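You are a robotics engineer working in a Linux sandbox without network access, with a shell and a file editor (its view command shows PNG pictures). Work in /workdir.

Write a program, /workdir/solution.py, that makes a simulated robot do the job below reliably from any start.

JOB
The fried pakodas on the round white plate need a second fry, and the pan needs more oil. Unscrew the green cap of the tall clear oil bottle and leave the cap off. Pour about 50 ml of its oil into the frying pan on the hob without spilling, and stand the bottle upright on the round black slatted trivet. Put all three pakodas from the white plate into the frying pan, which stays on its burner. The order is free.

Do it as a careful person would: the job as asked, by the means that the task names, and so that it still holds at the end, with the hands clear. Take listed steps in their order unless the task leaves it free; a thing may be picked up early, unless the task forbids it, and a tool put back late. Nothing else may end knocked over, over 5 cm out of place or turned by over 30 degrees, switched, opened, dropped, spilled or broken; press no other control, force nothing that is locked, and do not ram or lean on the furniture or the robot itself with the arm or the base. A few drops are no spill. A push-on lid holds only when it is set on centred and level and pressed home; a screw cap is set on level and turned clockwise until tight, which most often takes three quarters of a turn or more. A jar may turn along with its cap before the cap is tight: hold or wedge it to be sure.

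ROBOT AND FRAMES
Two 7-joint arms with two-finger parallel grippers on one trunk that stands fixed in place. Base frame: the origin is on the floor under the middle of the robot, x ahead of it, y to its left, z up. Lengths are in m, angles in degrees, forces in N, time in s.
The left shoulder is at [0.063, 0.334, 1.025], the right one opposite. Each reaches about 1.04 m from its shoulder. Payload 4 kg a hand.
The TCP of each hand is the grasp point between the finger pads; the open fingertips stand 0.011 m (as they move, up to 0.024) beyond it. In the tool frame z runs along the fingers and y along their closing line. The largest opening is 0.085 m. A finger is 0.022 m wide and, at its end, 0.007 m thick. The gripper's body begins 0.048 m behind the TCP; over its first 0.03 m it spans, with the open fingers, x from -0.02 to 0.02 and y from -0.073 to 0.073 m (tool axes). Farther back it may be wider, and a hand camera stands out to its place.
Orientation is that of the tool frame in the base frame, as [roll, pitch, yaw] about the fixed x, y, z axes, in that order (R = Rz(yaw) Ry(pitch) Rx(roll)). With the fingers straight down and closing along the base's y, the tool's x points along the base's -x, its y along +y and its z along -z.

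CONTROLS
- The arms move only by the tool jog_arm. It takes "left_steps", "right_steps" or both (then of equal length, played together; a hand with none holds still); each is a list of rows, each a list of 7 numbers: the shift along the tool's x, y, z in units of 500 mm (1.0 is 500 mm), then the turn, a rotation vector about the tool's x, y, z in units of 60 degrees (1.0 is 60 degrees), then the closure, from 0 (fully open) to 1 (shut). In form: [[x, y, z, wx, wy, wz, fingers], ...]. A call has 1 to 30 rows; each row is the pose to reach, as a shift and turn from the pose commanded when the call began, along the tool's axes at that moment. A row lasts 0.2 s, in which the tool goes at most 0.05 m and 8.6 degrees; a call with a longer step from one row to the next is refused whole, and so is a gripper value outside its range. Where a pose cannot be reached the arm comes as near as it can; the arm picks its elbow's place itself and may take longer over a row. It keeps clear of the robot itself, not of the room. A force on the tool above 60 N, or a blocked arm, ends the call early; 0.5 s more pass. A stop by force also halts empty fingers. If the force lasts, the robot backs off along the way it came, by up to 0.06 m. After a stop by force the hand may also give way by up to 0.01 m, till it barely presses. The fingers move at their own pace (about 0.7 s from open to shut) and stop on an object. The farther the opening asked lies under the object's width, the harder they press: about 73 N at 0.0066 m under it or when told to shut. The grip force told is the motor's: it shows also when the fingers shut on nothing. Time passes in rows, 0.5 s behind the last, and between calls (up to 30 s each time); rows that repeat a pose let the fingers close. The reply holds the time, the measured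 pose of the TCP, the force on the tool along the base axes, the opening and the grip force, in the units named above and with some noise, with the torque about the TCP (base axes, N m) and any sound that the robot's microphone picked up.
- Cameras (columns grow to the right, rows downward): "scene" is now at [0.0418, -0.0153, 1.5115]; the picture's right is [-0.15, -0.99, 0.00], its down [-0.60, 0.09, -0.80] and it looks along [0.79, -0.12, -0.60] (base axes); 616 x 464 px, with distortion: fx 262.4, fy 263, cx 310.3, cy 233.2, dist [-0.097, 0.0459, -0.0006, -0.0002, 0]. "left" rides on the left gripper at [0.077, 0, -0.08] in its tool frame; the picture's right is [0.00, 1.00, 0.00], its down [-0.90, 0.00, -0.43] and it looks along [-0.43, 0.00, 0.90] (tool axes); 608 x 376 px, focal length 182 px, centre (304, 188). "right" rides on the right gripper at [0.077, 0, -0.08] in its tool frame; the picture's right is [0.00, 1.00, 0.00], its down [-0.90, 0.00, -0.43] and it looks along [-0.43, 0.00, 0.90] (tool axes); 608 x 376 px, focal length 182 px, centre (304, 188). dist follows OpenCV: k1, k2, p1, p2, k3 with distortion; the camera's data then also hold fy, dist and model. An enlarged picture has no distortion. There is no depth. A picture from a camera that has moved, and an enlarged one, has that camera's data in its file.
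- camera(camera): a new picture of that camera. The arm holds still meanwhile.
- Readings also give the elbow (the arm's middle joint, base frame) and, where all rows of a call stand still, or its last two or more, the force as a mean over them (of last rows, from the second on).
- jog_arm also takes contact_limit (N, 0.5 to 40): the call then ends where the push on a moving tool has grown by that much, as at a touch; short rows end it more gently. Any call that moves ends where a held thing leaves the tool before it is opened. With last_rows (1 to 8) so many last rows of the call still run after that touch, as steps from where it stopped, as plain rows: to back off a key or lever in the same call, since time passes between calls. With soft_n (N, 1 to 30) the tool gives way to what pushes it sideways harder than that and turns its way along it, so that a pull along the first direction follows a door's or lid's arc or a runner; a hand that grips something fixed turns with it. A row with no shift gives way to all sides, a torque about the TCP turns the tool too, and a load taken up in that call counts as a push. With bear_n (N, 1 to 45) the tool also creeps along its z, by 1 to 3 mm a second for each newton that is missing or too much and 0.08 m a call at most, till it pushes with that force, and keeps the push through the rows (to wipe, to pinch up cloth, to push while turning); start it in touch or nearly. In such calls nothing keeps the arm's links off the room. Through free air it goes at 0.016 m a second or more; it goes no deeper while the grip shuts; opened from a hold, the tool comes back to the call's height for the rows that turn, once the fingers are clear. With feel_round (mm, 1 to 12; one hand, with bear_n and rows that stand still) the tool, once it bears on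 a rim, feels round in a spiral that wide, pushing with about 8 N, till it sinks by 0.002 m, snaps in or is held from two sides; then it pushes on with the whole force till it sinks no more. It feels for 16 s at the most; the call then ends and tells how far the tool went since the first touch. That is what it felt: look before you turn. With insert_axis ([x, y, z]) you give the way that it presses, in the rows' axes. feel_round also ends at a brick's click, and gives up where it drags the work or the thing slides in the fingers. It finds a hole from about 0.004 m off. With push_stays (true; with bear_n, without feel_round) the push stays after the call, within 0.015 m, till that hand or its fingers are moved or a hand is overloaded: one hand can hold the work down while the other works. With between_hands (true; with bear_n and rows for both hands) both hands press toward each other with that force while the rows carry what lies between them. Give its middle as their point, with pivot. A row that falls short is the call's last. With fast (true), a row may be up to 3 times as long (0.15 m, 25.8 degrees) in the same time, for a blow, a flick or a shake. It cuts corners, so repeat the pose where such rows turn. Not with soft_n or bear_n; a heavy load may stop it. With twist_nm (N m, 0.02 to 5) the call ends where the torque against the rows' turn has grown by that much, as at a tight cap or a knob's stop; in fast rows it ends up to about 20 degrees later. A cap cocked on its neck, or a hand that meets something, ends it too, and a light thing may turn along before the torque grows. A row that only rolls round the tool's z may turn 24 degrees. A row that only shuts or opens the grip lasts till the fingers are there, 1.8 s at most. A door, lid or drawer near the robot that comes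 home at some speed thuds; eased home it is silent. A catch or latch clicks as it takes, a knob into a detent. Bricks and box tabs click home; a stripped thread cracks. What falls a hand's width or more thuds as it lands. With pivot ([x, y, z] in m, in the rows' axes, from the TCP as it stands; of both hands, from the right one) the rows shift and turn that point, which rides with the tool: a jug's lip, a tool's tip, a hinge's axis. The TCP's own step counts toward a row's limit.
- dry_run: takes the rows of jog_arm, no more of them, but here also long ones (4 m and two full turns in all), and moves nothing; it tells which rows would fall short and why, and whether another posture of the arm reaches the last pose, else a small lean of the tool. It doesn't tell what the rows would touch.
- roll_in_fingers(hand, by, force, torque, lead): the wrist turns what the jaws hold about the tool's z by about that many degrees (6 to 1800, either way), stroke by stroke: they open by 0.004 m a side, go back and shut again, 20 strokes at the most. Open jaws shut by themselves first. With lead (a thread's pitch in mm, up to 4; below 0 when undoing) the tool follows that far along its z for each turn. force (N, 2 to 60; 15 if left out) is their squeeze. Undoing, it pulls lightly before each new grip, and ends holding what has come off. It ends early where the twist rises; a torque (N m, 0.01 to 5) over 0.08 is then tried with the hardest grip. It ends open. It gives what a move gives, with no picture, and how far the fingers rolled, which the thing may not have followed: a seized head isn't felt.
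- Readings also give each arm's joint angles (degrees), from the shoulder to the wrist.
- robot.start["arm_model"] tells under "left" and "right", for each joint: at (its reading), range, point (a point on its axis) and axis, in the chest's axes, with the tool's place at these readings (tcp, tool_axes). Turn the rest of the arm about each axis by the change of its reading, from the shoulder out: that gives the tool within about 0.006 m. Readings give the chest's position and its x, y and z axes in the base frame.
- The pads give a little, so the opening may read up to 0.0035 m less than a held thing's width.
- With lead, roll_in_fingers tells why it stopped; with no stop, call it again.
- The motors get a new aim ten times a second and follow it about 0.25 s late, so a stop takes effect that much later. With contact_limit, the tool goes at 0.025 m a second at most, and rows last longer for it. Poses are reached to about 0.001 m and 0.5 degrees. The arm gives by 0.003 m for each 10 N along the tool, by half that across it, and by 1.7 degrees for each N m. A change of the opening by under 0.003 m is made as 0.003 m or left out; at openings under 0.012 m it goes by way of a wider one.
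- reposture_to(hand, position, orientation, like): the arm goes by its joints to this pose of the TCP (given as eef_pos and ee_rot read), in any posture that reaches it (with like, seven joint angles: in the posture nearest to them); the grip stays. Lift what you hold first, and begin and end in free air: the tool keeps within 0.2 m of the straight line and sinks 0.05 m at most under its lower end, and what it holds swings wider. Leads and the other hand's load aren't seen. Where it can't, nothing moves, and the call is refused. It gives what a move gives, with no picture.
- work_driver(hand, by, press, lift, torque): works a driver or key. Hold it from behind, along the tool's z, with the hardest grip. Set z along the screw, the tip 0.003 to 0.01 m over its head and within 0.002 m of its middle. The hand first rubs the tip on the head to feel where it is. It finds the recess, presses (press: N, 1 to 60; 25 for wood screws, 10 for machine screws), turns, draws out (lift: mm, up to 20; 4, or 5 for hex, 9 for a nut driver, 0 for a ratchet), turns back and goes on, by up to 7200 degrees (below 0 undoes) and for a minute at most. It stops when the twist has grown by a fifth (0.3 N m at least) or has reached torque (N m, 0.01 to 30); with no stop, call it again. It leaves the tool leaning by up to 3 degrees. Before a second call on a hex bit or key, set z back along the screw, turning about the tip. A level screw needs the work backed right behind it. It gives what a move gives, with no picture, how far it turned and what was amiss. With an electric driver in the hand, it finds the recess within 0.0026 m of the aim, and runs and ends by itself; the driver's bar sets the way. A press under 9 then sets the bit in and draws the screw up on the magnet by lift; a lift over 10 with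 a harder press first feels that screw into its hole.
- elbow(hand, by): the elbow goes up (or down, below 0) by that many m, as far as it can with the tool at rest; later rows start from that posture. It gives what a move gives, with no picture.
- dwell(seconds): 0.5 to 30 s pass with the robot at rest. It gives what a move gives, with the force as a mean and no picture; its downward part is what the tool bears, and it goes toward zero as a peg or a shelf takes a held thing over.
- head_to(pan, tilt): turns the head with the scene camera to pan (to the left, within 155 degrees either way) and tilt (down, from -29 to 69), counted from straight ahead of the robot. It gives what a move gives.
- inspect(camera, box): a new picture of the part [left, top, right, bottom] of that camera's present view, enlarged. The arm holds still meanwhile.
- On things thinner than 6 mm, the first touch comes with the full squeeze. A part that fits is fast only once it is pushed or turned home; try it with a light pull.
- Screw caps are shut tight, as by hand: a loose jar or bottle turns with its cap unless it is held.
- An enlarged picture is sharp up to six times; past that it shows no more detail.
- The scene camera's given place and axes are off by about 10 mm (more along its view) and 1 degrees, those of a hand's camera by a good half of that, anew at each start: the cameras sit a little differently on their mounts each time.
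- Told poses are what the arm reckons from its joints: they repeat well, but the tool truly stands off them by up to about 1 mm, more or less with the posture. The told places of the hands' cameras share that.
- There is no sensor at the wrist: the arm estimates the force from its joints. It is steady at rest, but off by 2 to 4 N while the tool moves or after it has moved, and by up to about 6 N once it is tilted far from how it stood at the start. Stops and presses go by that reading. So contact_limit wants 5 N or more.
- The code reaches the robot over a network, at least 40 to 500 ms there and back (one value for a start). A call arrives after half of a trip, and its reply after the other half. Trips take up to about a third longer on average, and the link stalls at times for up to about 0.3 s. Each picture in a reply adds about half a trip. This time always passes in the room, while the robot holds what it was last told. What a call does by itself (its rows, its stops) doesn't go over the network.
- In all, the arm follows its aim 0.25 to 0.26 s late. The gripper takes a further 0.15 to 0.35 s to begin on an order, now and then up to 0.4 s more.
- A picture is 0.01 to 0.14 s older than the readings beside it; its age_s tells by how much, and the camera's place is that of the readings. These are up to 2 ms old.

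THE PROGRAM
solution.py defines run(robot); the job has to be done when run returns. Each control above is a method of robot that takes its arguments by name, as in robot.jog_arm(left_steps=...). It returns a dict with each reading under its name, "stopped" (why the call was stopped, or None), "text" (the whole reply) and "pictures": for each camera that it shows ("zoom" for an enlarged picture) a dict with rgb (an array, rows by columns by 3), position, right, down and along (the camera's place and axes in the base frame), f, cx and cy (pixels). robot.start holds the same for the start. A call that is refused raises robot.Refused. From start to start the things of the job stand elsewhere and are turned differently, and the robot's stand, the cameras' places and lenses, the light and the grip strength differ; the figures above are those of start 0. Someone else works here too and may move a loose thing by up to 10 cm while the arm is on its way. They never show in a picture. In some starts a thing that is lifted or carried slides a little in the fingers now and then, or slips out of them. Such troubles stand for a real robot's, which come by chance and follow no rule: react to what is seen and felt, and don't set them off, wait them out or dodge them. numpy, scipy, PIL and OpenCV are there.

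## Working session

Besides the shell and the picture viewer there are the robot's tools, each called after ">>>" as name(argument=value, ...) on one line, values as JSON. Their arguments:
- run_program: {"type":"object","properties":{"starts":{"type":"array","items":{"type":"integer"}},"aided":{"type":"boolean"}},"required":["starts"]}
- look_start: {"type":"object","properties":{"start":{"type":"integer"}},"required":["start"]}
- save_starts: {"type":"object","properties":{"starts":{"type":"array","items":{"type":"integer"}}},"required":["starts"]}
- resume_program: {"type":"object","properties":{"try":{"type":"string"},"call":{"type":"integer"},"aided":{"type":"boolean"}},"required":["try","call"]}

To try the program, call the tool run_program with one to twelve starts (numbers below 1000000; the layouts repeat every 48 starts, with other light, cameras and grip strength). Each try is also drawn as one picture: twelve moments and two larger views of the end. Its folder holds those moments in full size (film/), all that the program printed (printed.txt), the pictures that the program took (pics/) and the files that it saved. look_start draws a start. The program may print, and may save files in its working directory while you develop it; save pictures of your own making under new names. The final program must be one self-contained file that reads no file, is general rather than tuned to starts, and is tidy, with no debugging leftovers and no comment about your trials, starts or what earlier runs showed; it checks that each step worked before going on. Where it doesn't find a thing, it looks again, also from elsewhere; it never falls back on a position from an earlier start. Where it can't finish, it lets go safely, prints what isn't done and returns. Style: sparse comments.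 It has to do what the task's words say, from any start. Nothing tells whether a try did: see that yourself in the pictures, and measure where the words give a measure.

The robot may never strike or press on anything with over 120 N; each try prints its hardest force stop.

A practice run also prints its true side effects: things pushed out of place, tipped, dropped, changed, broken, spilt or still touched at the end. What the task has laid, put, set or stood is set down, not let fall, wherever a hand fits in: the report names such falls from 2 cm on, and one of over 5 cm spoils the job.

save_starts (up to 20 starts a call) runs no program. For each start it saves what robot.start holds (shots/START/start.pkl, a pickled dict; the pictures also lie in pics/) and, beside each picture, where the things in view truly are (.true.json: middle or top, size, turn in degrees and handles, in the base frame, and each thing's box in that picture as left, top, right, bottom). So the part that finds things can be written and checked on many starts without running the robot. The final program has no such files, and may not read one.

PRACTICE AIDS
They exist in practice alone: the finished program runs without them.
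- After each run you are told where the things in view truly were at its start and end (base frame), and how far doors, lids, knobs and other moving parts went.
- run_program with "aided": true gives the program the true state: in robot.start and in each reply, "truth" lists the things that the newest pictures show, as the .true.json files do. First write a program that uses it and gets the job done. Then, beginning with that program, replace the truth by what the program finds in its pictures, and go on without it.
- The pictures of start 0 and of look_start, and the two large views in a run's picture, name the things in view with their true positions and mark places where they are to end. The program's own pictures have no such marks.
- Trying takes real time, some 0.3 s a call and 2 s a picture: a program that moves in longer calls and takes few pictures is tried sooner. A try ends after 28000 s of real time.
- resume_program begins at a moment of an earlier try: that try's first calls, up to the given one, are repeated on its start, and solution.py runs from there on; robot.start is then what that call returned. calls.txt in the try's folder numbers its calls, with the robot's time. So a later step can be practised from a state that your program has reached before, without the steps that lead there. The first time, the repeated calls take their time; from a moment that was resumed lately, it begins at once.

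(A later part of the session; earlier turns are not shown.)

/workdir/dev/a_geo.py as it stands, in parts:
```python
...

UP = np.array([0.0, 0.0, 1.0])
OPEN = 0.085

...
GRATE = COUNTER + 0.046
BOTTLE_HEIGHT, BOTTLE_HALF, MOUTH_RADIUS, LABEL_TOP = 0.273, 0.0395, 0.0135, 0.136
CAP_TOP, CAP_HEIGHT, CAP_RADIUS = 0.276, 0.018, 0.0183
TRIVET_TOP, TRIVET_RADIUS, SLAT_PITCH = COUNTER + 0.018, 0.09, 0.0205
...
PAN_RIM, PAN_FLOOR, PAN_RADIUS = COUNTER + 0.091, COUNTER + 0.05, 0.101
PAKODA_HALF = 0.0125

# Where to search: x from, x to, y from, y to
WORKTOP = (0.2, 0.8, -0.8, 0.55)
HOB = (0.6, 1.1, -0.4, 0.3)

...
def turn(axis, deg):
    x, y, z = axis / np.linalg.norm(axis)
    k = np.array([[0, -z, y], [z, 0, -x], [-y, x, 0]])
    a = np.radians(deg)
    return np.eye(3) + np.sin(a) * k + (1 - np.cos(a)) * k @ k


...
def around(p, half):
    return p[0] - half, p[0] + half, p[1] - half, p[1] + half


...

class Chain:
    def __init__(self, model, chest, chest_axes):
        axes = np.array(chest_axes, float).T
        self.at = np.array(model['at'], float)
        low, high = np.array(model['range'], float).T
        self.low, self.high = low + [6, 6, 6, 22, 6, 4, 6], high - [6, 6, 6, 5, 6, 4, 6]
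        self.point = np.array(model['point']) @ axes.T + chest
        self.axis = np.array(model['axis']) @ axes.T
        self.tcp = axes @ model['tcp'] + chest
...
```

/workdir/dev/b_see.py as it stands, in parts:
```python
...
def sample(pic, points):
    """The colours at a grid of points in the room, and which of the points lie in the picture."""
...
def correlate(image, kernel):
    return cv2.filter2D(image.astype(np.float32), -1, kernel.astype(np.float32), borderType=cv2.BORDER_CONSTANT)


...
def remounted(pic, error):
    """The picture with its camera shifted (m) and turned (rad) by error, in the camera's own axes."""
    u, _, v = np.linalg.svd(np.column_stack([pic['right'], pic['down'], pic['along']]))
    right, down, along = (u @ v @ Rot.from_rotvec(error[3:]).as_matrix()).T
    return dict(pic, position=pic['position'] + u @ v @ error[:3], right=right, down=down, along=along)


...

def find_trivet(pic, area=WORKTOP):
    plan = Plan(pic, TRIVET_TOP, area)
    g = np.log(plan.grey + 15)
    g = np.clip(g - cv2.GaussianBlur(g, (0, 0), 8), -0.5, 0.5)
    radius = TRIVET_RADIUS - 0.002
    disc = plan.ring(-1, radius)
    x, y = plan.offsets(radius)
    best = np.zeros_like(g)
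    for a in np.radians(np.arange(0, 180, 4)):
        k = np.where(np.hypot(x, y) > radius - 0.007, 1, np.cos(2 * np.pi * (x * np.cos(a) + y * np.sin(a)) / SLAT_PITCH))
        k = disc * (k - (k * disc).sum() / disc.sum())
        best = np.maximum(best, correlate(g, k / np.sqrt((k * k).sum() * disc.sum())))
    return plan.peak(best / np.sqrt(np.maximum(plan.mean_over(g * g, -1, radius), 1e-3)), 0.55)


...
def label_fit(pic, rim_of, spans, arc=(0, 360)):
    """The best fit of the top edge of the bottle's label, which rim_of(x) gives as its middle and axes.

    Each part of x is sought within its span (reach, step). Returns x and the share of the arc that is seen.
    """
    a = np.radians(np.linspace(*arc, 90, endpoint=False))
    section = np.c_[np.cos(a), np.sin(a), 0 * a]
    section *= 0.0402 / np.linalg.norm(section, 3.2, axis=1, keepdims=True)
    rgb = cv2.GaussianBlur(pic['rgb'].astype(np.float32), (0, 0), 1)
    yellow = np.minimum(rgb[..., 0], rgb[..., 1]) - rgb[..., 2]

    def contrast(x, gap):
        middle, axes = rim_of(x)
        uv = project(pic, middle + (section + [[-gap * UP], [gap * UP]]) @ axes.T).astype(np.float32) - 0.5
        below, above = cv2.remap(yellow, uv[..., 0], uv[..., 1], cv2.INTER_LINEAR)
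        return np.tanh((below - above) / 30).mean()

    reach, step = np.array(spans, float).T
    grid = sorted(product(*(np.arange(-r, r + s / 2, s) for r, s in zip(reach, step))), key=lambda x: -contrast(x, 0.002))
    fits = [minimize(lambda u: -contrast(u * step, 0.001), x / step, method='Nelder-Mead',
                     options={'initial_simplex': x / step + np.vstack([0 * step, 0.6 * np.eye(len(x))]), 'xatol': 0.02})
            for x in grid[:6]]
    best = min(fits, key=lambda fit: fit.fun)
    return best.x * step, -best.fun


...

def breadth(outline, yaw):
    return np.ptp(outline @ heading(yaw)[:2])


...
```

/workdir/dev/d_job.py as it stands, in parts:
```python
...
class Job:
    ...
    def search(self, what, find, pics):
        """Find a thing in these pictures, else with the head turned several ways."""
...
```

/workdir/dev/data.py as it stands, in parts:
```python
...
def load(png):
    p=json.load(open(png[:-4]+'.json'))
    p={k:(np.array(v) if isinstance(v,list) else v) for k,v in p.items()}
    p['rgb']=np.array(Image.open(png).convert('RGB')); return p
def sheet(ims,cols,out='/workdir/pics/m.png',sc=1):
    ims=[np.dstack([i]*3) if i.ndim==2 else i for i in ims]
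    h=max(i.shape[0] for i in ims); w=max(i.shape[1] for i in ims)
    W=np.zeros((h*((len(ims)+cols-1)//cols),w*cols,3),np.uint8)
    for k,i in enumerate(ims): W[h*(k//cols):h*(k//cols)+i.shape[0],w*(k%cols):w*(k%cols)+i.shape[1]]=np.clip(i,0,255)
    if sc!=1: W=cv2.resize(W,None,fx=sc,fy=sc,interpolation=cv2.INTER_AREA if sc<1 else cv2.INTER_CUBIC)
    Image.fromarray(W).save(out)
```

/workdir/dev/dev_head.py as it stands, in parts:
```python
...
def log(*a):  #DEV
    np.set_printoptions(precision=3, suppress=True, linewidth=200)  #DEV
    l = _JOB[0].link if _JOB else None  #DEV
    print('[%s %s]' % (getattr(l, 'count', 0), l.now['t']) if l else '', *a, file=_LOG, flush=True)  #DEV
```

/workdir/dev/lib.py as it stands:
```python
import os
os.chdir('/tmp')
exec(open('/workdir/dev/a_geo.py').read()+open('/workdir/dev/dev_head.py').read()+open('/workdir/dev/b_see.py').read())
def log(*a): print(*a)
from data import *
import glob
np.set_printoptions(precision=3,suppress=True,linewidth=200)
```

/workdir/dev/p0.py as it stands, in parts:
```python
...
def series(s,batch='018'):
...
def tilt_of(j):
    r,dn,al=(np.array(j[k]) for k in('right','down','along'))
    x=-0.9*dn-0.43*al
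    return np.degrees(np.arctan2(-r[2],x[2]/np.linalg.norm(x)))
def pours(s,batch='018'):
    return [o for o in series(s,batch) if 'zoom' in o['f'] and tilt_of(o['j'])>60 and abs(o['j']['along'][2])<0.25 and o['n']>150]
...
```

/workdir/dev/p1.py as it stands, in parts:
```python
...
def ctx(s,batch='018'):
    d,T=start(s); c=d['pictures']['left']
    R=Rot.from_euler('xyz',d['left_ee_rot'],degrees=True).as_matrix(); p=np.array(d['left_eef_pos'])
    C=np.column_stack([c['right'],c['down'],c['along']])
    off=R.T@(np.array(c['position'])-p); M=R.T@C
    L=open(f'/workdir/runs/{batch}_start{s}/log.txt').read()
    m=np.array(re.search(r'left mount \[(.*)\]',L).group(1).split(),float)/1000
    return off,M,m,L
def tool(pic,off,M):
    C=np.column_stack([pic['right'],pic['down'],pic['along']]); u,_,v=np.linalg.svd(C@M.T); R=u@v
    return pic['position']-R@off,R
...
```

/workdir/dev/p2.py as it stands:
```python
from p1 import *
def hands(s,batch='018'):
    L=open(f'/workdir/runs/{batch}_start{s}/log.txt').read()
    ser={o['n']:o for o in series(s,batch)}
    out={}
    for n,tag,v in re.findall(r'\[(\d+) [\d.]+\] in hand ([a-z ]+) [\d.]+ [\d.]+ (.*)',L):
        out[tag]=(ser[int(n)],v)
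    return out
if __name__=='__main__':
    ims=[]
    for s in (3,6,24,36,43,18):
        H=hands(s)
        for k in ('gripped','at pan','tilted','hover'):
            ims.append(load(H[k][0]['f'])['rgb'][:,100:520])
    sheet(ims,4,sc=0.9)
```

```bash
cd /workdir/dev; cat e17.py | cut -c1-200; cat cyc.py; python3 cyc.py 027 | cut -c1-330 | head -70
```

```text
def run(robot):
    import traceback
    job = Job(robot); _JOB.append(job)
    rng = np.random.default_rng(list(__import__('os').urandom(4)))
    arm = job.left
    floor = PLATE_FLOOR
    b = job.link.truth['sunflower oil bottle'][0]['centre']
    spots = [(0.449, -0.299), (0.415, -0.327), (0.549, -0.44), (0.647, -0.511), (0.416, -0.265), (0.435, -0.448), (0.525, -0.524), (0.346, -0.367), (0.456, -0.384), (0.355, -0.407), (0.564, -0.453), (
    n = int(np.argmin([apart(b, p + (0,)) for p in spots]))
    def near(lump):
        return min(job.link.truth['pakoda'], key=lambda t: apart(t['centre'], lump))
    def row(w):
        arm.asked = w
        t = job.link.now['t']
        job.link.call('jog_arm', left_steps=[[0.0] * 6 + [float(1 - w / OPEN)]])
        return [round(job.link.now['t'] - t, 1), round(arm.width * 1000, 1), arm.squeeze]
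    lumps = [np.array(t['centre']) for t in job.link.truth['pakoda']]
    lumps.sort(key=lambda p: p[1])
    try:
        for k, (lump, until) in enumerate(zip(lumps, (85, 160, 235))):
            R = tool_axes(-90, 90)
            if k == 0:
                arm.go(lump + 0.1 * UP, R)
            arm.asked = 0.04
            arm.move(at_height(arm.pos, lump[2] + 0.05))
            arm.move(lump + 0.05 * UP, R)
            gap = (0.0222, 0.0226, 0.0226)[k]
            tip = fingertip(gap)
            log('NEW', k, gap)
            ref = None; i = 0
            while job.link.now['t'] < until:
                if i % 2 == 0:
                    arm.look(); t = near(lump); lump = np.array(t['centre']); yaw = t['yaw']
                i += 1
                R = tool_axes(yaw + rng.uniform(-11, 11), 90)
                arm.asked = 0.038
                arm.move(at_height(lump, floor + 0.003 + tip) + rng.uniform(-0.001, 0.001) * R[:, 1], R, step=0.01, angle=8)
                wide = arm.width
                a = row(gap)
                job.link.call('dwell', seconds=0.5)
                log('CYC A', gap * 1000, round(wide * 1000, 1), a, [round(arm.width * 1000, 1), arm.squeeze], 38, [0], [0], 'dz 0')
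                est = arm.width * 1000 + arm.squeeze / 5
                row(0.038)
                if ref is not None and est < ref - 2.5: break
                ref = est if ref is None else 0.7 * ref + 0.3 * est
        arm.move(arm.pos + 0.05 * UP)
    except Exception:
        log(traceback.format_exc())
import re,glob,sys
import numpy as np
from collections import defaultdict
B=sys.argv[1]
allr=[]
for f in sorted(glob.glob(f'/workdir/runs/{B}_start*/log.txt')):
    s=f.split('start')[1].split('/')[0]; seq=[]; seqs=[]
    for l in open(f):
        if ' NEW ' in l: seq=[]; seqs.append((l.split()[-1],seq))
        m=re.search(r'CYC (\w+) (\S+) (\S+) (\[.*?\]) (\[.*?\]) (\d+) (\[.*?\]) (\[.*?\]) dz (\S+)',l)
        if m: seq.append(dict(k=m[1],w=float(m[2]),wide=float(m[3]),a=eval(m[4]),b=eval(m[5]),o=int(m[6]),c=eval(m[7]),d=eval(m[8]),dz=float(m[9]),s=s))
    allr+= [(s,w,q) for w,q in seqs]
if __name__=='__main__':
    for s,w,q in allr:
        print(f'{s:>2} w{w} n{len(q)}:',' '.join(f"{r['k']}{r['w']}<{r['wide']:.0f}>{r['b'][0]}/{r['b'][1]}"+('S' if len(r['a'])>3 else '')+(f"(t{r['a'][0]})" if r['a'][0]>2.6 else '') for r in q[-7:]))
10 w0.0222 n14: A22.2<38>25.2/13.6 A22.2<38>25.2/14.7 A22.2<38>25.5/19.8 A22.2<38>25.2/13.6 A22.2<38>25.2/14.4 A22.2<38>24.8/14.7 A22.2<38>25.2/13.5
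10 w0.0226 n12: A22.599999999999998<38>26.3/20.0 A22.599999999999998<38>25.9/19.4 A22.599999999999998<38>26.3/20.0 A22.599999999999998<38>26.3/19.9 A22.599999999999998<38>26.3/19.7 A22.599999999999998<38>26.3/19.1 A22.599999999999998<38>26.3/20.3
10 w0.0226 n13: A22.599999999999998<38>25.9/14.0 A22.599999999999998<38>25.5/14.2 A22.599999999999998<38>25.9/14.7 A22.599999999999998<38>25.5/13.7 A22.599999999999998<38>25.9/14.5 A22.599999999999998<38>25.9/14.2 A22.599999999999998<38>25.5/13.7
100 w0.0222 n14: A22.2<38>25.5/20.8 A22.2<38>25.5/21.6 A22.2<38>25.5/20.4 A22.2<38>25.5/21.0 A22.2<38>25.5/21.0 A22.2<38>25.5/21.7 A22.2<38>25.5/20.9
100 w0.0226 n12: A22.599999999999998<38>26.0/21.2 A22.599999999999998<38>26.0/21.2 A22.599999999999998<38>26.0/20.9 A22.599999999999998<38>26.0/16.2 A22.599999999999998<38>26.4/21.2 A22.599999999999998<38>26.0/20.0 A22.599999999999998<38>26.8/22.0
100 w0.0226 n13: A22.599999999999998<38>26.0/16.4 A22.599999999999998<38>25.5/20.5 A22.599999999999998<38>26.0/16.6 A22.599999999999998<38>26.0/16.0 A22.599999999999998<38>26.0/15.1 A22.599999999999998<38>26.0/15.6 A22.599999999999998<38>26.0/15.8
101 w0.0222 n14: A22.2<38>25.2/20.8 A22.2<38>25.2/16.0 A22.2<38>25.2/16.3 A22.2<38>25.2/18.8 A22.2<38>25.2/16.1 A22.2<38>25.2/20.9 A22.2<38>25.2/17.2
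101 w0.0226 n12: A22.599999999999998<38>25.2/15.0 A22.599999999999998<38>24.8/14.8 A22.599999999999998<38>25.2/13.6 A22.599999999999998<38>24.8/12.8 A22.599999999999998<38>25.2/12.6 A22.599999999999998<38>24.8/13.2 A22.599999999999998<38>25.5/17.4
101 w0.0226 n13: A22.599999999999998<38>25.5/11.5 A22.599999999999998<38>25.5/12.5 A22.599999999999998<38>25.5/11.4 A22.599999999999998<38>25.5/12.0 A22.599999999999998<38>25.5/10.9 A22.599999999999998<38>25.5/11.9 A22.599999999999998<38>25.5/11.8
102 w0.0222 n16: A22.2<38>26.0/16.4 A22.2<38>25.6/19.5 A22.2<38>26.4/20.8 A22.2<38>25.6/17.9 A22.2<38>26.0/19.4 A22.2<38>26.0/15.0 A22.2<38>25.6/19.7
102 w0.0226 n13: A22.599999999999998<38>26.4/14.9 A22.599999999999998<38>26.4/18.7 A22.599999999999998<38>26.0/15.2 A22.599999999999998<38>26.4/15.4 A22.599999999999998<38>26.4/14.2 A22.599999999999998<38>26.4/14.6 A22.599999999999998<38>26.4/18.6
102 w0.0226 n14: A22.599999999999998<38>25.6/12.9 A22.599999999999998<38>26.4/16.2 A22.599999999999998<38>26.0/14.0 A22.599999999999998<38>26.0/14.1 A22.599999999999998<38>26.0/15.0 A22.599999999999998<38>26.0/14.2 A22.599999999999998<38>26.0/14.6
103 w0.0222 n15: A22.2<38>24.8/15.6 A22.2<38>24.8/15.4 A22.2<38>24.4/18.3 A22.2<38>24.8/15.0 A22.2<38>24.8/15.4 A22.2<38>24.4/17.8 A22.2<38>24.8/15.2
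103 w0.0226 n14: A22.599999999999998<38>25.5/18.1 A22.599999999999998<38>25.5/18.3 A22.599999999999998<38>25.5/18.3 A22.599999999999998<38>25.3/18.2 A22.599999999999998<38>25.5/20.2 A22.599999999999998<38>25.5/18.8 A22.599999999999998<38>25.5/18.1
103 w0.0226 n7: A22.599999999999998<38>25.3/14.7 A22.599999999999998<38>25.3/14.9 A22.599999999999998<38>25.3/14.5 A22.599999999999998<38>25.3/17.7 A22.599999999999998<38>24.8/11.4 A22.599999999999998<38>24.8/15.9 A22.599999999999998<38>22.3/0.1
15 w0.0222 n14: A22.2<38>22.0/0.3 A22.2<38>22.0/0.0 A22.2<38>22.0/0.1 A22.2<38>22.0/0.0 A22.2<38>22.0/0.0 A22.2<38>22.0/0.0 A22.2<38>22.0/0.0
15 w0.0226 n12: A22.599999999999998<38>22.8/0.0 A22.599999999999998<38>22.8/0.4 A22.599999999999998<38>23.2/1.6 A22.599999999999998<38>22.4/0.5 A22.599999999999998<38>22.4/0.0 A22.599999999999998<38>22.4/0.0 A22.599999999999998<38>22.4/0.0
15 w0.0226 n11: A22.599999999999998<38>25.2/13.4 A22.599999999999998<38>24.8/14.8 A22.599999999999998<38>25.2/15.8 A22.599999999999998<38>25.2/13.9 A22.599999999999998<38>25.2/16.8 A22.599999999999998<38>25.2/15.5 A22.599999999999998<38>25.2/12.7
21 w0.0222 n15: A22.2<38>24.8/11.5 A22.2<38>24.5/15.3 A22.2<38>24.5/16.1 A22.2<38>24.5/15.3 A22.2<38>24.1/10.6 A22.2<38>24.1/8.8 A22.2<38>22.4/0.1
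21 w0.0226 n14: A22.599999999999998<38>25.8/22.3 A22.599999999999998<38>25.5/16.9 A22.599999999999998<38>25.8/22.6 A22.599999999999998<38>25.8/22.0 A22.599999999999998<38>25.5/17.0 A22.599999999999998<38>25.8/21.7 A22.599999999999998<38>25.5/17.3
21 w0.0226 n7: A22.599999999999998<38>25.5/21.3 A22.599999999999998<38>25.5/21.8 A22.599999999999998<38>25.5/17.9 A22.599999999999998<38>25.5/21.8 A22.599999999999998<38>25.2/21.8 A22.599999999999998<38>31.6/0.0 A22.599999999999998<38>22.4/0.0
 3 w0.0222 n16: A22.2<38>25.6/16.7 A22.2<38>25.6/15.8 A22.2<38>25.6/16.7 A22.2<38>25.6/15.4 A22.2<38>25.6/16.6 A22.2<38>25.6/16.2 A22.2<38>25.6/16.6
 3 w0.0226 n14: A22.599999999999998<38>26.4/17.8 A22.599999999999998<38>26.8/17.4 A22.599999999999998<38>26.4/21.7 A22.599999999999998<38>26.4/18.6 A22.599999999999998<38>26.8/17.0 A22.599999999999998<38>26.4/21.4 A22.599999999999998<38>26.4/17.3
 3 w0.0226 n13: A22.599999999999998<38>26.0/15.9 A22.599999999999998<38>26.0/16.3 A22.599999999999998<38>26.0/16.3 A22.599999999999998<38>26.0/15.9 A22.599999999999998<38>26.0/15.7 A22.599999999999998<38>26.0/15.5 A22.599999999999998<38>26.0/16.9
63 w0.0222 n15: A22.2<38>22.4/0.1 A22.2<38>22.4/0.0 A22.2<38>22.4/0.2 A22.2<38>22.4/0.0(t5.6) A22.2<38>22.8/0.1 A22.2<38>22.0/0.1 A22.2<38>22.0/0.1
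63 w0.0226 n5: A22.599999999999998<38>25.2/11.9 A22.599999999999998<38>24.8/14.8 A22.599999999999998<38>24.4/9.5 A22.599999999999998<38>24.8/0.1 A22.599999999999998<38>23.2/0.0
63 w0.0226 n6: A22.599999999999998<38>25.6/22.1 A22.599999999999998<38>25.2/16.4 A22.599999999999998<38>25.2/16.5 A22.599999999999998<38>25.2/12.6 A22.599999999999998<38>24.8/12.2 A22.599999999999998<38>22.0/0.0
69 w0.0222 n16: A22.2<38>25.6/21.0 A22.2<38>25.6/21.7 A22.2<38>25.6/16.9 A22.2<38>25.6/20.8 A22.2<38>25.6/22.0 A22.2<38>25.6/21.8 A22.2<38>25.6/21.5
69 w0.0226 n9: A22.599999999999998<38>26.4/21.5 A22.599999999999998<38>26.4/21.6 A22.599999999999998<38>26.0/21.4 A22.599999999999998<38>26.0/21.8 A22.599999999999998<38>26.4/17.4 A22.599999999999998<38>26.0/23.9 A22.599999999999998<38>25.2/12.0
69 w0.0226 n21: A22.599999999999998<38>26.0/15.5 A22.599999999999998<38>26.0/15.8 A22.599999999999998<38>26.0/15.5 A22.599999999999998<38>26.0/15.5 A22.599999999999998<38>26.0/16.6 A22.599999999999998<38>25.6/21.1 A22.599999999999998<38>26.0/16.5
```

```bash
cd /workdir/dev; python3 - <<'E'
import sys; sys.argv=['x','027']
exec(open('cyc.py').read().split("if __name__")[0])
for s,w,q in allr:
    if s in('15','21','63','103'): print(f'{s:>3}',' '.join(f"{r['b'][0]}/{r['b'][1]:.0f}" for r in q[:13]))
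E
cat /workdir/runs/027_start15/printed.txt | head -20; for b in 024 025 026; do for d in /workdir/runs/${b}_start{15,21}; do echo $d; grep -c . $d/log.txt; done; done
```

```text
103 24.8/18 24.8/18 24.8/19 24.8/19 24.8/18 25.3/20 24.8/13 24.8/13 24.8/16 24.8/15 24.4/18 24.8/15 24.8/15
103 25.5/20 25.5/18 25.5/18 25.5/18 25.3/18 26.0/16 25.5/16 25.5/18 25.5/18 25.5/18 25.3/18 25.5/20 25.5/19
103 25.3/15 25.3/15 25.3/14 25.3/18 24.8/11 24.8/16 22.3/0
 15 22.0/1 21.6/0 21.6/0 22.0/0 22.0/0 22.0/0 22.0/0 22.0/0 22.0/0 22.0/0 22.0/0 22.0/0 22.0/0
 15 22.8/0 22.8/0 22.8/0 22.8/0 22.8/0 22.8/0 22.8/0 23.2/2 22.4/0 22.4/0 22.4/0 22.4/0
 15 25.2/14 25.2/18 24.8/17 25.2/15 25.2/13 24.8/15 25.2/16 25.2/14 25.2/17 25.2/16 25.2/13
 21 24.8/14 24.5/20 24.5/20 24.5/19 24.5/16 24.5/19 24.8/11 24.5/18 24.8/12 24.5/15 24.5/16 24.5/15 24.1/11
 21 25.5/21 25.8/22 25.8/22 25.8/22 25.8/22 25.8/22 25.8/23 25.8/22 25.5/17 25.8/23 25.8/22 25.5/17 25.8/22
 21 25.5/21 25.5/22 25.5/18 25.5/22 25.2/22 31.6/0 22.4/0
 63 22.4/0 22.4/0 22.4/0 22.4/0 22.4/0 22.4/0 22.4/0 22.4/0 22.4/0 22.4/0 22.4/0 22.4/0 22.8/0
 63 25.2/12 24.8/15 24.4/10 24.8/0 23.2/0
 63 25.6/22 25.2/16 25.2/16 25.2/13 24.8/12 22.0/0
/workdir/runs/024_start15
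45
/workdir/runs/024_start21
46
/workdir/runs/025_start15
22
/workdir/runs/025_start21
25
/workdir/runs/026_start15
22
/workdir/runs/026_start21
64
```

```bash
cd /workdir/runs; for d in 018_start*; do echo "$d $(grep 'cap grip' $d/log.txt | tail -1 | cut -d' ' -f5-8) | $(grep ' body ' $d/log.txt | cut -d' ' -f4- | tr '\n' ';')"; done; cat ../dev/e18.py | cut -c1-200 | head -44; head -12 028_start15/log.txt
```

```text
018_start1 grip 0.0364 60.0 -1.0 | 0.076 0.078 8.6;0.075 0.0775 12.0;0.074 0.0772 15.4;0.073 0.0767 20.4;
018_start10 grip 0.0359 71.7 -1.0 | 0.076 0.0777 10.6;0.075 0.0773 13.4;0.074 0.077 21.0;0.073 0.0762 26.5;
018_start15 grip 0.0364 63.2 -1.0 | 0.076 0.0852 0.1;0.075 0.0772 16.7;0.074 0.0768 22.4;0.073 0.076 30.4;
018_start18 grip 0.0359 67.1 -1.0 | 0.076 0.0781 11.1;0.075 0.0775 13.5;0.074 0.0768 19.7;0.073 0.0768 24.5;
018_start21 grip 0.0364 82.1 -1.0 | 0.076 0.0775 10.4;0.075 0.0768 18.6;0.074 0.0765 27.3;0.073 0.0762 28.8;
018_start24 grip 0.0364 67.8 -1.0 | 0.076 0.0777 10.5;0.075 0.0777 13.2;0.074 0.0766 19.3;0.073 0.0763 24.6;
018_start3 grip 0.0364 81.9 -1.0 | 0.076 0.0775 10.4;0.075 0.0772 14.6;0.074 0.0768 20.2;0.073 0.0765 24.1;
018_start33 grip 0.0365 77.0 -1.0 | 0.076 0.0775 9.7;0.075 0.0772 13.4;0.074 0.0767 18.4;0.073 0.0759 27.1;
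018_start36 grip 0.0365 62.7 -1.0 | 0.076 0.0781 9.1;0.075 0.0771 16.8;0.074 0.0771 18.5;0.073 0.0764 27.5;
018_start43 grip 0.036 59.8 -1.0 | 0.076 0.0777 9.8;0.075 0.0777 12.6;0.074 0.0771 17.2;0.073 0.0768 23.0;
018_start5 grip 0.0364 65.9 -1.0 | 0.076 0.078 9.6;0.075 0.0772 16.7;0.074 0.0768 19.8;0.073 0.076 28.8;
018_start6 grip 0.0359 63.9 -1.0 | 0.076 0.078 9.1;0.075 0.0775 12.6;0.074 0.0772 16.1;0.073 0.0767 21.9;


def run(robot):
    import traceback
    job = Job(robot); _JOB.append(job)
    arm = job.left
    def row(w):
        arm.asked = w
        t = job.link.now['t']
        job.link.call('jog_arm', left_steps=[[0.0] * 6 + [float(1 - w / OPEN)]])
        return [round(job.link.now['t'] - t, 1), round(arm.width * 1000, 1), arm.squeeze]
    a = row(0); job.link.call('dwell', seconds=0.5)
    log('SHUT', a, arm.width, arm.squeeze)
    row(OPEN)
    job.plate = job.search('plate', find_plate, arm.calibrate(LEFT_POST, -35))
    done = []
    def pinch(width):
        done.append(arm.pos)
        home, R = arm.pos, arm.axes
        log('NEW', round(width * 1000, 1), (home - job.plate) * 1000)
        ref = None
        for i in range(13):
            w = 0.0218 - 0.0004 * i
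            wide = arm.width
            a = row(w)
            job.link.call('dwell', seconds=0.5)
            log('CYC A', round(w * 1000, 1), round(wide * 1000, 1), a, [round(arm.width * 1000, 1), arm.squeeze], 38, [0], [0], 'dz 0')
            est = arm.width * 1000 + arm.squeeze / 8
            row(0.04)
            if np.linalg.norm(arm.pos - home) > 0.0006: arm.move(home, R)
            if ref is not None and est < ref - 2.0 or est < 25: break
            ref = est if ref is None else max(ref, est) * 0.5 + 0.5 * est
        return False
    job.pinch = pinch
    try:
        for _ in range(5):
            if job.link.now['t'] > 230 or len(done) == 3: break
            lumps = job.pakodas_on_plate()
            fresh = [p for p in lumps if all(apart(p, d) > 0.02 for d in done)]
            if not fresh: break
            job.pan = max(fresh, key=lambda p: p[0] - 0.3 * p[1])
            job.pick_pakoda(lumps)
    except Exception:
        log(traceback.format_exc())
[2 2.9] SHUT [1.6, 0.0, 51.9] 0.0 52.1
[13 29.1] left mount [-1.329 -1.77  -6.458 15.415  0.816 -1.512]
[15 33.0] lumps 3
[17 37.0]  sight [0.498 0.232 0.888] err mm [-1.783  1.919] true [0.5, 0.23, 0.889] -90.0 0
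[19 43.0]  sight [0.498 0.232 0.888] err mm [-2.489  2.255] true [0.5, 0.23, 0.889] -90.0 0
[19 43.0]  lump yaw -81 width 0.0305 [0.498 0.232 0.888] err mm [-2.136  2.087] true [0.5, 0.23, 0.889] -90.0 0
[21 48.5]  sight [0.499 0.23  0.888] err mm [-0.968 -0.31 ] true [0.5, 0.23, 0.889] -90.0 0
[23 51.7]  sight [0.499 0.229 0.888] err mm [-1.091 -0.725] true [0.5, 0.23, 0.889] -90.0 0
[24 54.9]    ! jog_arm stopped in row 8 (left hand): the force on the tool changed by as much as was asked; the commanded pose now lies on the row's line, as far along as th {}
[24 54.9]  touch 0.8762 [np.float64(0.06165675100212767), np.float64(0.015935974394067274)] [-0.3, 0.5, -0.1] [-0.664 -0.387  9.9  ]
[25 56.0] NEW 30.5 [39.489  0.422 10.8  ]
[27 59.4] CYC A 21.8 38.4 [2.0, 24.8, 23.8] [24.8, 19.4] 38 [0] [0] dz 0
```

```bash
cd /workdir/dev; cat > p7.py <<'E'
from p2 import *
ims=[]
for s in (3,5,6,10,15,21,24,33,36,43,18):
    L=open(f'/workdir/runs/018_start{s}/log.txt').read(); ser={o['n']:o for o in series(s)}
    m=re.search(r'\[(\d+) [\d.]+\] hover trivet (.*)',L); print(s,m.group(2)[:60])
    ims.append(load(ser[int(m.group(1))]['f'])['rgb'])
ims.append(load(series(18)[-1]['f'])['rgb'])
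sheet(ims,3,sc=0.8)
E
python3 p7.py
```

```text
3 [ 0.544 -0.062  0.888] err mm [-2.806  0.315] true [0.547, -
5 None
6 None
10 [ 0.542 -0.018  0.888] err mm [-1.194  0.188] true [0.543, -
15 None
21 None
24 [ 0.6   -0.028  0.888] err mm [-0.428  1.121] true [0.6, -0.
33 [ 0.475 -0.22   0.888] err mm [-1.126  1.134] true [0.476, -
36 [ 0.581 -0.122  0.888] err mm [-0.183  0.818] true [0.581, -
43 [ 0.539 -0.047  0.888] err mm [-0.583  2.513] true [0.54, -0
18 [ 0.511 -0.069  0.888] err mm [0.032 1.795] true [0.511, -0.
```

View /workdir/pics/m.png

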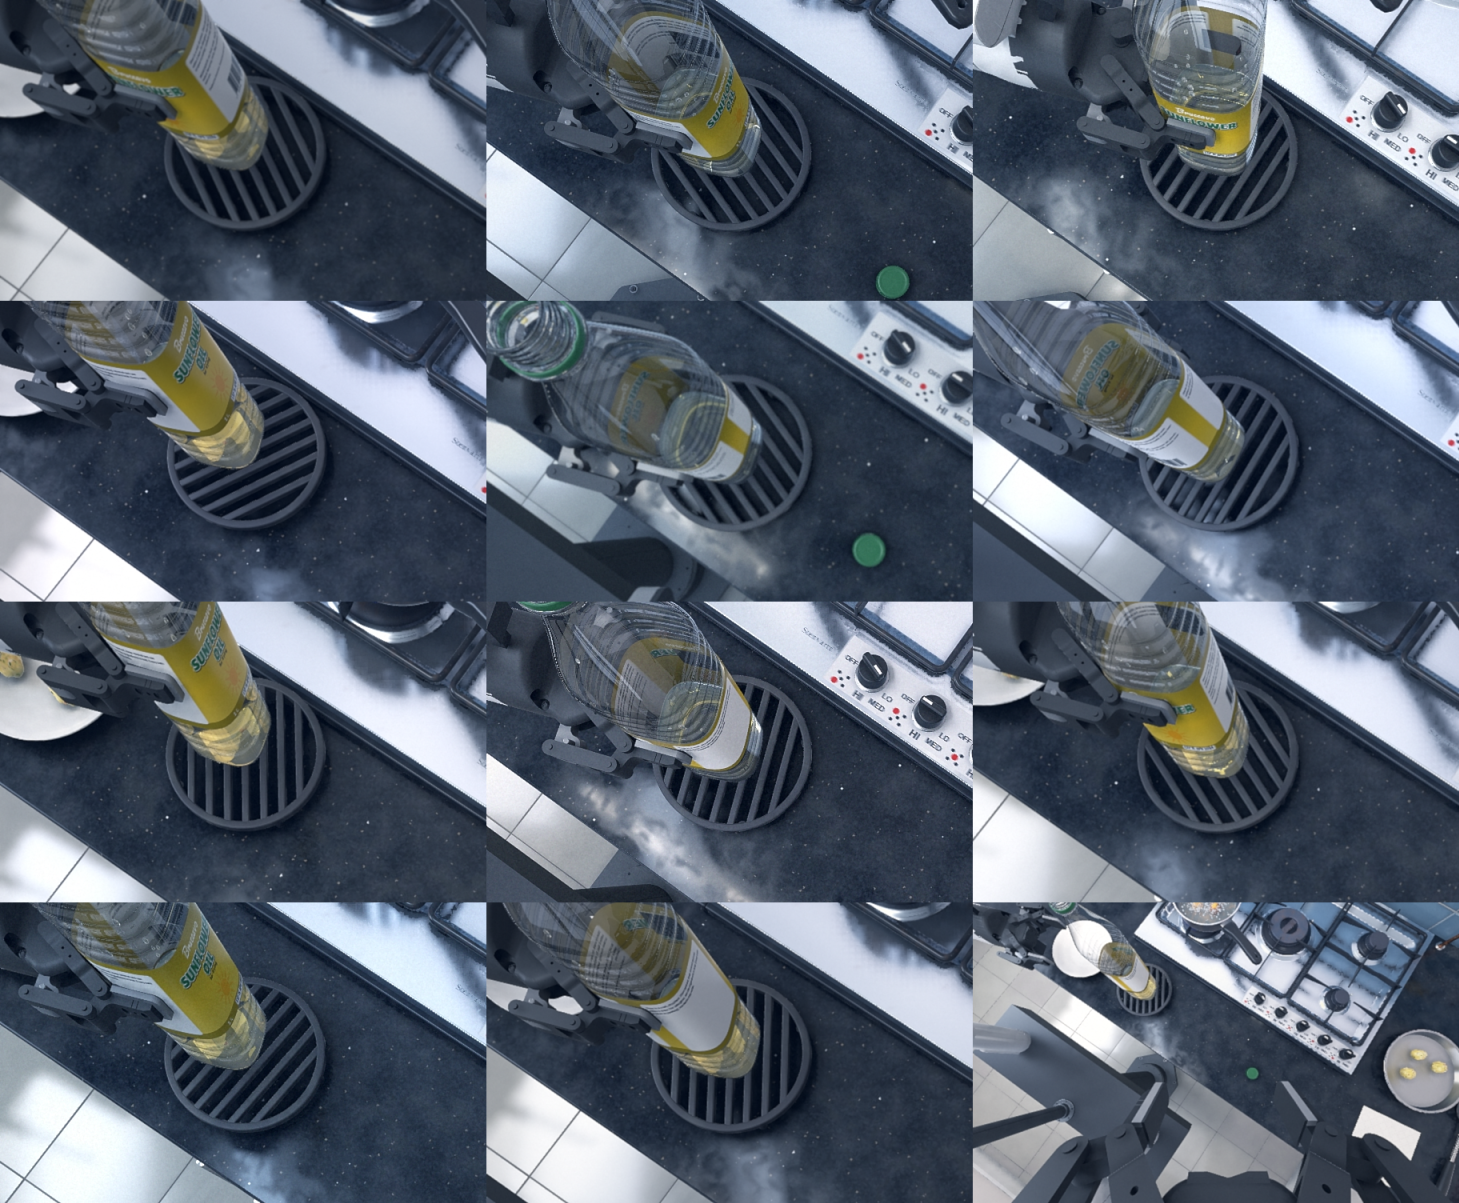

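```bash
cd /workdir/dev; cp a_geo.py b_see.py c_arm.py d_job.py old/; python3 - <<'E'
s=open('a_geo.py').read()
s=s.replace('''UP = np.array([0.0, 0.0, 1.0])
''','''X, Y, UP = np.eye(3)
''')
s=s.replace('''BOTTLE_HEIGHT, BOTTLE_HALF, MOUTH_RADIUS, LABEL_TOP = 0.273, 0.0395, 0.0135, 0.136
''','''BOTTLE_HEIGHT, BOTTLE_HALF, BOTTLE_INNER, MOUTH_RADIUS = 0.273, 0.0402, 0.038, 0.0125
LABEL_TOP, SHOULDER, NECK_RING = 0.136, (0.19, 0.245), (0.251, 0.256)
''')
s=s.replace('''PAKODA_HALF = 0.0125
''','''PAKODA_HALF = 0.0125

# The left hand holds the bottle this far above its foot and past its axis
BODY_GRIP, BODY_DEPTH = 0.1, 0.002
''')
s=s.replace('''class Chain:''','''def bottle_section(degrees):
    """Points on the bottle's rounded square of half width 1."""
    p = np.c_[np.cos(np.radians(degrees)), np.sin(np.radians(degrees))]
    return p / np.linalg.norm(p, 3.2, axis=1, keepdims=True)


def held_bottle(pos, R, slip):
    """The foot and axes (x along it) of the bottle after it has slipped: a shift and a lean in the tool's axes."""
    axes = R @ turn(Y, slip[3])
    return pos + R @ (slip[:3] - BODY_DEPTH * UP) - BODY_GRIP * axes[:, 0], axes


def oil_volume(foot, axes, level):
    """How many millilitres of the tipped bottle lie under this level."""
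    cell = 0.04
    grid = np.array(list(product(np.arange(cell / 2 - 1, 1, cell), repeat=2)))
    section = grid[np.linalg.norm(grid, 3.2, axis=1) < 1]
    along = np.arange(0.005, BOTTLE_HEIGHT, 0.002)[:, None]
    half = np.interp(along, SHOULDER, [BOTTLE_INNER, MOUTH_RADIUS])
    depth = level - foot[2] - along * axes[2, 0] - half * (section @ axes[2, 1:])
    return (np.clip(depth / (cell * half) + 0.5, 0, 1) * (cell * half) ** 2).sum() * 0.002 * 1e6


class Chain:''')
open('a_geo.py','w').write(s)

s=open('b_see.py').read()
s=s.replace('''def find_trivet(pic, area=WORKTOP):''','''def find_trivet(pic, area=WORKTOP, least=0.55):''')
s=s.replace('''1e-3)), 0.55)''','''1e-3)), least)''')
s=s.replace('''    a = np.radians(np.linspace(*arc, 90, endpoint=False))
    section = np.c_[np.cos(a), np.sin(a), 0 * a]
    section *= 0.0402 / np.linalg.norm(section, 3.2, axis=1, keepdims=True)
''','''    section = np.c_[BOTTLE_HALF * bottle_section(np.linspace(*arc, 90, endpoint=False)), np.zeros(90)]
''')
s=s.replace('''def breadth(outline, yaw):''','''def find_seat(pic, pos, R, last):
    """How the bottle sits in the hand whose camera took the picture (as in held_bottle), or None."""
    tipped = R[2, 0] < 0.7

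    def rim_of(x):
        foot, axes = held_bottle(pos, R, last + x)
        return foot + LABEL_TOP * axes[:, 0], np.roll(axes, -1, axis=1)

    # In a tipped bottle the oil bends the view of the label's lower half.
    for spans in ([(0.012, 0.002), (0.004, 0.004), (0.006, 0.003), (4, 4)], [(0.03, 0.003), (0, 0.002), (0.009, 0.003), (24, 3)]):
        x, seen = label_fit(pic, rim_of, spans, (95, 280) if tipped else (0, 360))
        log(' seat', (last + x) * [1000, 1000, 1000, 1], round(seen, 2))  #DEV
        if seen > 0.4:
            return last + x
    return None


def find_oil_level(pic, foot, axes):
    """The height of the oil in the tipped bottle, from where its bright surface meets the far wall, or None."""
    along, step = np.arange(0.142, 0.188, 0.0005), 0.00005
    wall = BOTTLE_INNER * bottle_section(np.arange(15, 150, 5))
    levels = np.arange(pic['position'][2] - 0.001, foot[2] + along.mean() * axes[2, 0] - 0.033, -step)
    height = levels[:, None] - foot[2] - along * axes[2, 0]
    y, z = (np.interp(height, wall @ axes[2, 1:], part) for part in wall.T)
    rgb, seen = sample(pic, foot + np.stack([along + 0 * y, y, z], -1) @ axes.T)
    red = np.log(rgb[..., 0] + 20)
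    near = np.r_[-np.ones(14), 0, np.ones(14)][:, None] / 14
    wide = np.r_[-np.ones(50), 0, np.ones(50)][:, None] / 50
    rise = np.minimum(correlate(red, near), correlate(red, wide))
    rise = (rise * (correlate(seen, np.abs(near)) > 1.99)).mean(1)
    rise[:15] = 0
    if not len(rise) or rise.max() < 0.08:
        return None
    top = np.argmax(rise > 0.6 * rise.max())
    edge = np.s_[top:top + 40]
    weight = np.clip(rise[edge] - 0.6 * rise[edge].max(), 0, None)
    return np.average(levels[edge], weights=weight)


def breadth(outline, yaw):''')
open('b_see.py','w').write(s)
E
cat > p8.py <<'E'
from p2 import *
import time
def log(*a): pass
import lib; lib.log=log
def one(s):
    off,M,m,L=ctx(s); H=hands(s); seat=np.zeros(4); txt=[]
    for k in H:
        pic=load(H[k][0]['f']); p,R=tool(pic,off,M); x=find_seat(remounted(pic,m),p,R,seat)
        if x is None: txt.append(k+' NONE'); continue
        seat=x
        if k=='gripped': s0=x
        if k=='tilted': st=x
        txt.append(str(np.round((x-s0)*[1000,1000,1000,1],1)).replace(' ',' '))
    out=[]
    for o in pours(s):
        pic=load(o['f']); p,R=tool(pic,off,M); pic=remounted(pic,m)
        foot,A=held_bottle(p,R,st); t=time.time()
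        h=find_oil_level(pic,foot,A)
        out.append('%.0f:%s'%(tilt_of(o['j']),'-' if h is None else '%.0f'%oil_volume(foot,A,h)))
    dt=time.time()-t
    ser={o['n']:o for o in series(s)}; mm=re.search(r'\[(\d+) [\d.]+\] hover trivet (.*)',L); tr=''
    if mm:
        mr=np.array(re.search(r'right mount \[(.*)\]',L).group(1).split(),float)/1000
        c=np.array(eval(re.findall(r'\] trivet .* true (\[.*?\])',L)[-1])); pic=remounted(load(ser[int(mm.group(1))]['f']),mr)
        tr=[(th,None if q is None else np.round((q-c)[:2]*1000)) for th in (0.3,0.4,0.45) for q in [find_trivet(pic,around(c,0.22),th)]]
    return '%d %s\n   %s  %.2fs\n   %s'%(s,re.sub(' +',' ',' '.join(txt)),' '.join(out),dt,tr)
if __name__=='__main__':
    import multiprocessing
    with multiprocessing.Pool(2) as P:
        for l in P.imap(one,(1,3,5,6,10,15,21,24,33,36,43,18)): print(l)
E
OMP_NUM_THREADS=1 python3 p8.py
```

```text
1 [0. 0. 0. 0.] [-0. -0. 0. 0.] [ 0.1 -0.2 -0.4 -0.2] [ 6.3 5.1 -11.5 -4. ]
   72:542 76:542 76:529 80:549 80:538 81:523 82:530  0.02s
   
3 [0. 0. 0. 0.] [-0. -0. -0. -0.1] [ 0. 0.1 -0.3 -0.2] [ 3.2 3.8 -5.7 -2.6] [ 5.5 5.5 -9.7 -4.8] [-0.3 0.1 -1. -0.9] [-0.1 0.2 -0.2 -0. ] [-0.1 0.2 -0.2 -0.1]
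   72:826 76:422 76:423 80:437 80:427 82:443 82:431 82:431 83:396 83:431 83:431 85:430 85:428 86:433 86:424 87:432 87:432 89:434 89:435 90:444 90:437 90:437 92:441 92:419 92:416 92:412 92:409 92:408 94:412 93:374 87:367 87:357  0.01s
   [(0.3, array([-3.,  1.])), (0.4, array([-3.,  1.])), (0.45, array([-3.,  1.]))]
5 [0. 0. 0. 0.] [0. 0. 0. 0.] [ 0. -0.2 -0.4 -0.3] [ 6.9 7.3 -13.2 -4.1] [ 9.2 10.9 -5.5 -12.8] [ 6.5 7.6 0.3 -12.7] [-3.5 -0.3 10.6 -7.9] [ -4.5 -0.2 19.1 -11.4]
   72:838 76:505 76:484 80:494 80:494 80:494 82:480 82:499 83:498 83:499 85:498 85:499 86:500 86:498 87:515 87:504 87:503 89:522 89:507 91:534 91:509 92:520 92:489 92:486 92:475 92:472 92:467 86:469 86:469  0.02s
   [(0.3, array([-1., -1.])), (0.4, array([-1., -1.])), (0.45, array([-1., -1.]))]
6 [0. 0. 0. 0.] [-0. -0. 0.1 -0.1] [ 0.1 0.1 -0.2 -0.3] [ 1.7 2. -3. -1.1] [ 7.4 6.8 -12.2 -5.1] [ 0. 0.1 -0.3 -0.3] [-0.1 0.1 0.3 -0. ] [-0.1 0.1 0.2 -0.5]
   72:784 76:401 76:402 80:402 80:405 80:405 82:397 81:405 81:405 83:397 83:394 83:394 85:402 85:394 86:399 86:400 88:399 88:402 89:400 89:398 91:411 91:403 91:402 92:411 92:377 86:396 86:366  0.02s
   [(0.3, array([-1., -0.])), (0.4, array([-1., -0.])), (0.45, array([-1., -0.]))]
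10 [0. 0. 0. 0.] [-0. -0.1 0.1 0. ] [ 0.1 -0. -0.4 -0.2] [ 6.5 7.2 -12.6 -3.5] [ 8.9 11.1 -5.2 -12.5] [ 2.9 4.4 6.4 -11.7] [ -1.7 -0.5 18.2 -10. ] [ -1.5 -0.9 17.5 -10. ]
   72:816 76:527 76:531 80:511 80:537 82:542 82:540 82:540 83:532 83:536 85:549 85:535 86:542 86:536 88:546 88:541 89:551 89:545 91:553 91:531 91:526 91:517 91:513 91:510 92:520 92:484 86:487 86:474  0.02s
   [(0.3, array([-1.,  0.])), (0.4, array([-1.,  0.])), (0.45, array([-1.,  0.]))]
15 [0. 0. 0. 0.] [-0. 0.1 0. 0. ] [ 0.1 -0.1 -0.4 -0.1] [ 10.2 8. -18.3 -6. ] [ 8.5 6.9 -15.4 -5. ] [ 0.2 0. -0.7 -0.3] [ 0.1 -0. -0.3 -0.1] [ 0.1 0. -0.1 0. ]
   72:- 76:880 76:879 80:460 80:461 82:469 82:467 83:468 83:469 85:465 85:472 85:472 86:481 86:471 88:484 88:478 89:491 89:485 89:485 91:496 91:487 92:500 92:488 92:485 94:478 94:458 88:437 88:434  0.02s
   [(0.3, array([-3.,  1.])), (0.4, array([-3.,  1.])), (0.45, array([-3.,  1.]))]
21 [0. 0. 0. 0.] [ 0. -0. -0.1 -0.1] [ 0.1 0.1 -0.1 -0.1] [ 6.8 7.7 -12.9 -4.7] [ 4.9 5.8 -9.5 -3.4] [ 0.1 0.1 -0.3 -0.3] [ 0. 0. -0.1 -0.1] [ 0.1 0.1 -0.1 -0.2]
   72:835 76:432 76:432 80:498 80:447 82:447 82:449 83:452 83:453 85:447 85:455 86:468 86:454 87:473 88:458 87:458 89:468 89:462 91:487 91:470 92:483 92:469 94:480 94:449 94:444 94:433 94:427 88:429 88:406  0.02s
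   [(0.3, array([-2., -0.])), (0.4, array([-2., -0.])), (0.45, array([-2., -0.]))]
24 [0. 0. 0. 0.] [-0. 0. -0. -0.1] [ 0.1 0.1 -0.2 -0.2] [ 5.5 3.9 -9. -4.1] [ 5.7 4. -9.2 -4.3] [-2.4 0.2 -1.6 -0.1] [-2.5 0.2 -1.1 0.3] [-2.4 0.2 -1.2 0.1]
   72:407 76:917 76:917 80:911 80:911 82:373 82:403 83:400 83:406 85:409 85:407 86:407 86:409 87:411 87:409 89:427 89:411 91:424 91:421 92:422 92:416 94:432 94:387 94:384 87:353 87:363  0.03s
   [(0.3, array([-0.,  1.])), (0.4, array([-0.,  1.])), (0.45, array([-0.,  1.]))]
33 [0. 0. 0. 0.] [ 0. -0. 0. -0.] [ 0.2 0.3 -0. 0.1] [-8.4 0.4 -2.6 1.5] [-4.2 4.4 -8.6 -2. ] [-8.4 0.3 -1.9 1.6] [-8.5 0.2 -1.5 1.9] [-8.2 0.3 -1.9 1.5]
   72:- 76:411 76:391 80:374 80:389 81:391 81:387 83:395 83:388 85:381 85:380 85:380 86:401 86:379 87:384 87:376 87:376 89:394 89:379 91:383 91:375 92:- 92:351 92:345 92:338 92:333 92:327 86:334 86:327  0.01s
   [(0.3, array([-1.,  1.])), (0.4, array([-1.,  1.])), (0.45, array([-1.,  1.]))]
36 [0. 0. 0. 0.] [-0. 0.1 0.1 0. ] [-5.5 0. -1.9 0.7] [-9.1 1.2 -6.9 -0.6] [-9.1 1.2 -6.9 -0.6] [-11.2 -0. -3.5 1. ] [-16.5 0.2 -3.3 2.1] [-16.4 0.2 -3.4 1.9]
   72:- 76:387 76:835 76:835 80:383 80:383 82:384 82:383 83:385 83:382 85:374 85:376 85:376 86:378 86:375 88:383 88:376 89:375 89:377 89:377 90:386 90:376 90:376 92:387 92:360 92:350 92:345 92:343 86:355 86:338  0.01s
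   [(0.3, array([-0.,  1.])), (0.4, array([-0.,  1.])), (0.45, array([-0.,  1.]))]
43 [0. 0. 0. 0.] [-0.1 -0. 0.2 -0.1] [-0.1 -0.1 0.2 -0.3] [ 8.2 6.7 -14.6 -4.9] [ 7.7 6.4 -13.9 -4.6] [ 3.7 2.9 -7.2 -3.2] [-0.2 0. 0.5 0. ] [-0.2 0. 0.4 -0. ]
   72:- 76:446 76:477 76:477 80:494 80:487 81:485 81:490 83:475 83:486 85:510 85:484 86:502 86:496 87:504 87:494 89:517 89:504 91:508 91:506 92:515 92:491 92:486 92:479 92:477 92:473 93:483 93:451 88:426 88:425  0.02s
   [(0.3, array([-1.,  3.])), (0.4, array([-1.,  3.])), (0.45, array([-1.,  3.]))]
18 [0. 0. 0. 0.] [ 0. -0. 0.2 -0.8] [-9.4 -0.2 -1.4 0.6] [-7.8 1.3 -4.4 -0.2] [-7.8 1.4 -4.1 0.1] [-10.9 -1.3 1.2 2. ] [-15. -0.4 -1.6 1.4] [-15.2 -0.4 -1.5 1.2]
   72:806 76:322 76:349 80:359 80:350 82:393 82:351 83:316 83:351 84:358 84:343 86:350 86:347 88:350 88:346 89:343 89:345 91:376 91:347 92:348 92:346 92:343 94:342 94:316 94:311 94:302 94:298 94:295 94:292 94:289 94:288 88:307 88:305  0.02s
   [(0.3, array([0., 2.])), (0.4, array([0., 2.])), (0.45, array([0., 2.]))]
```

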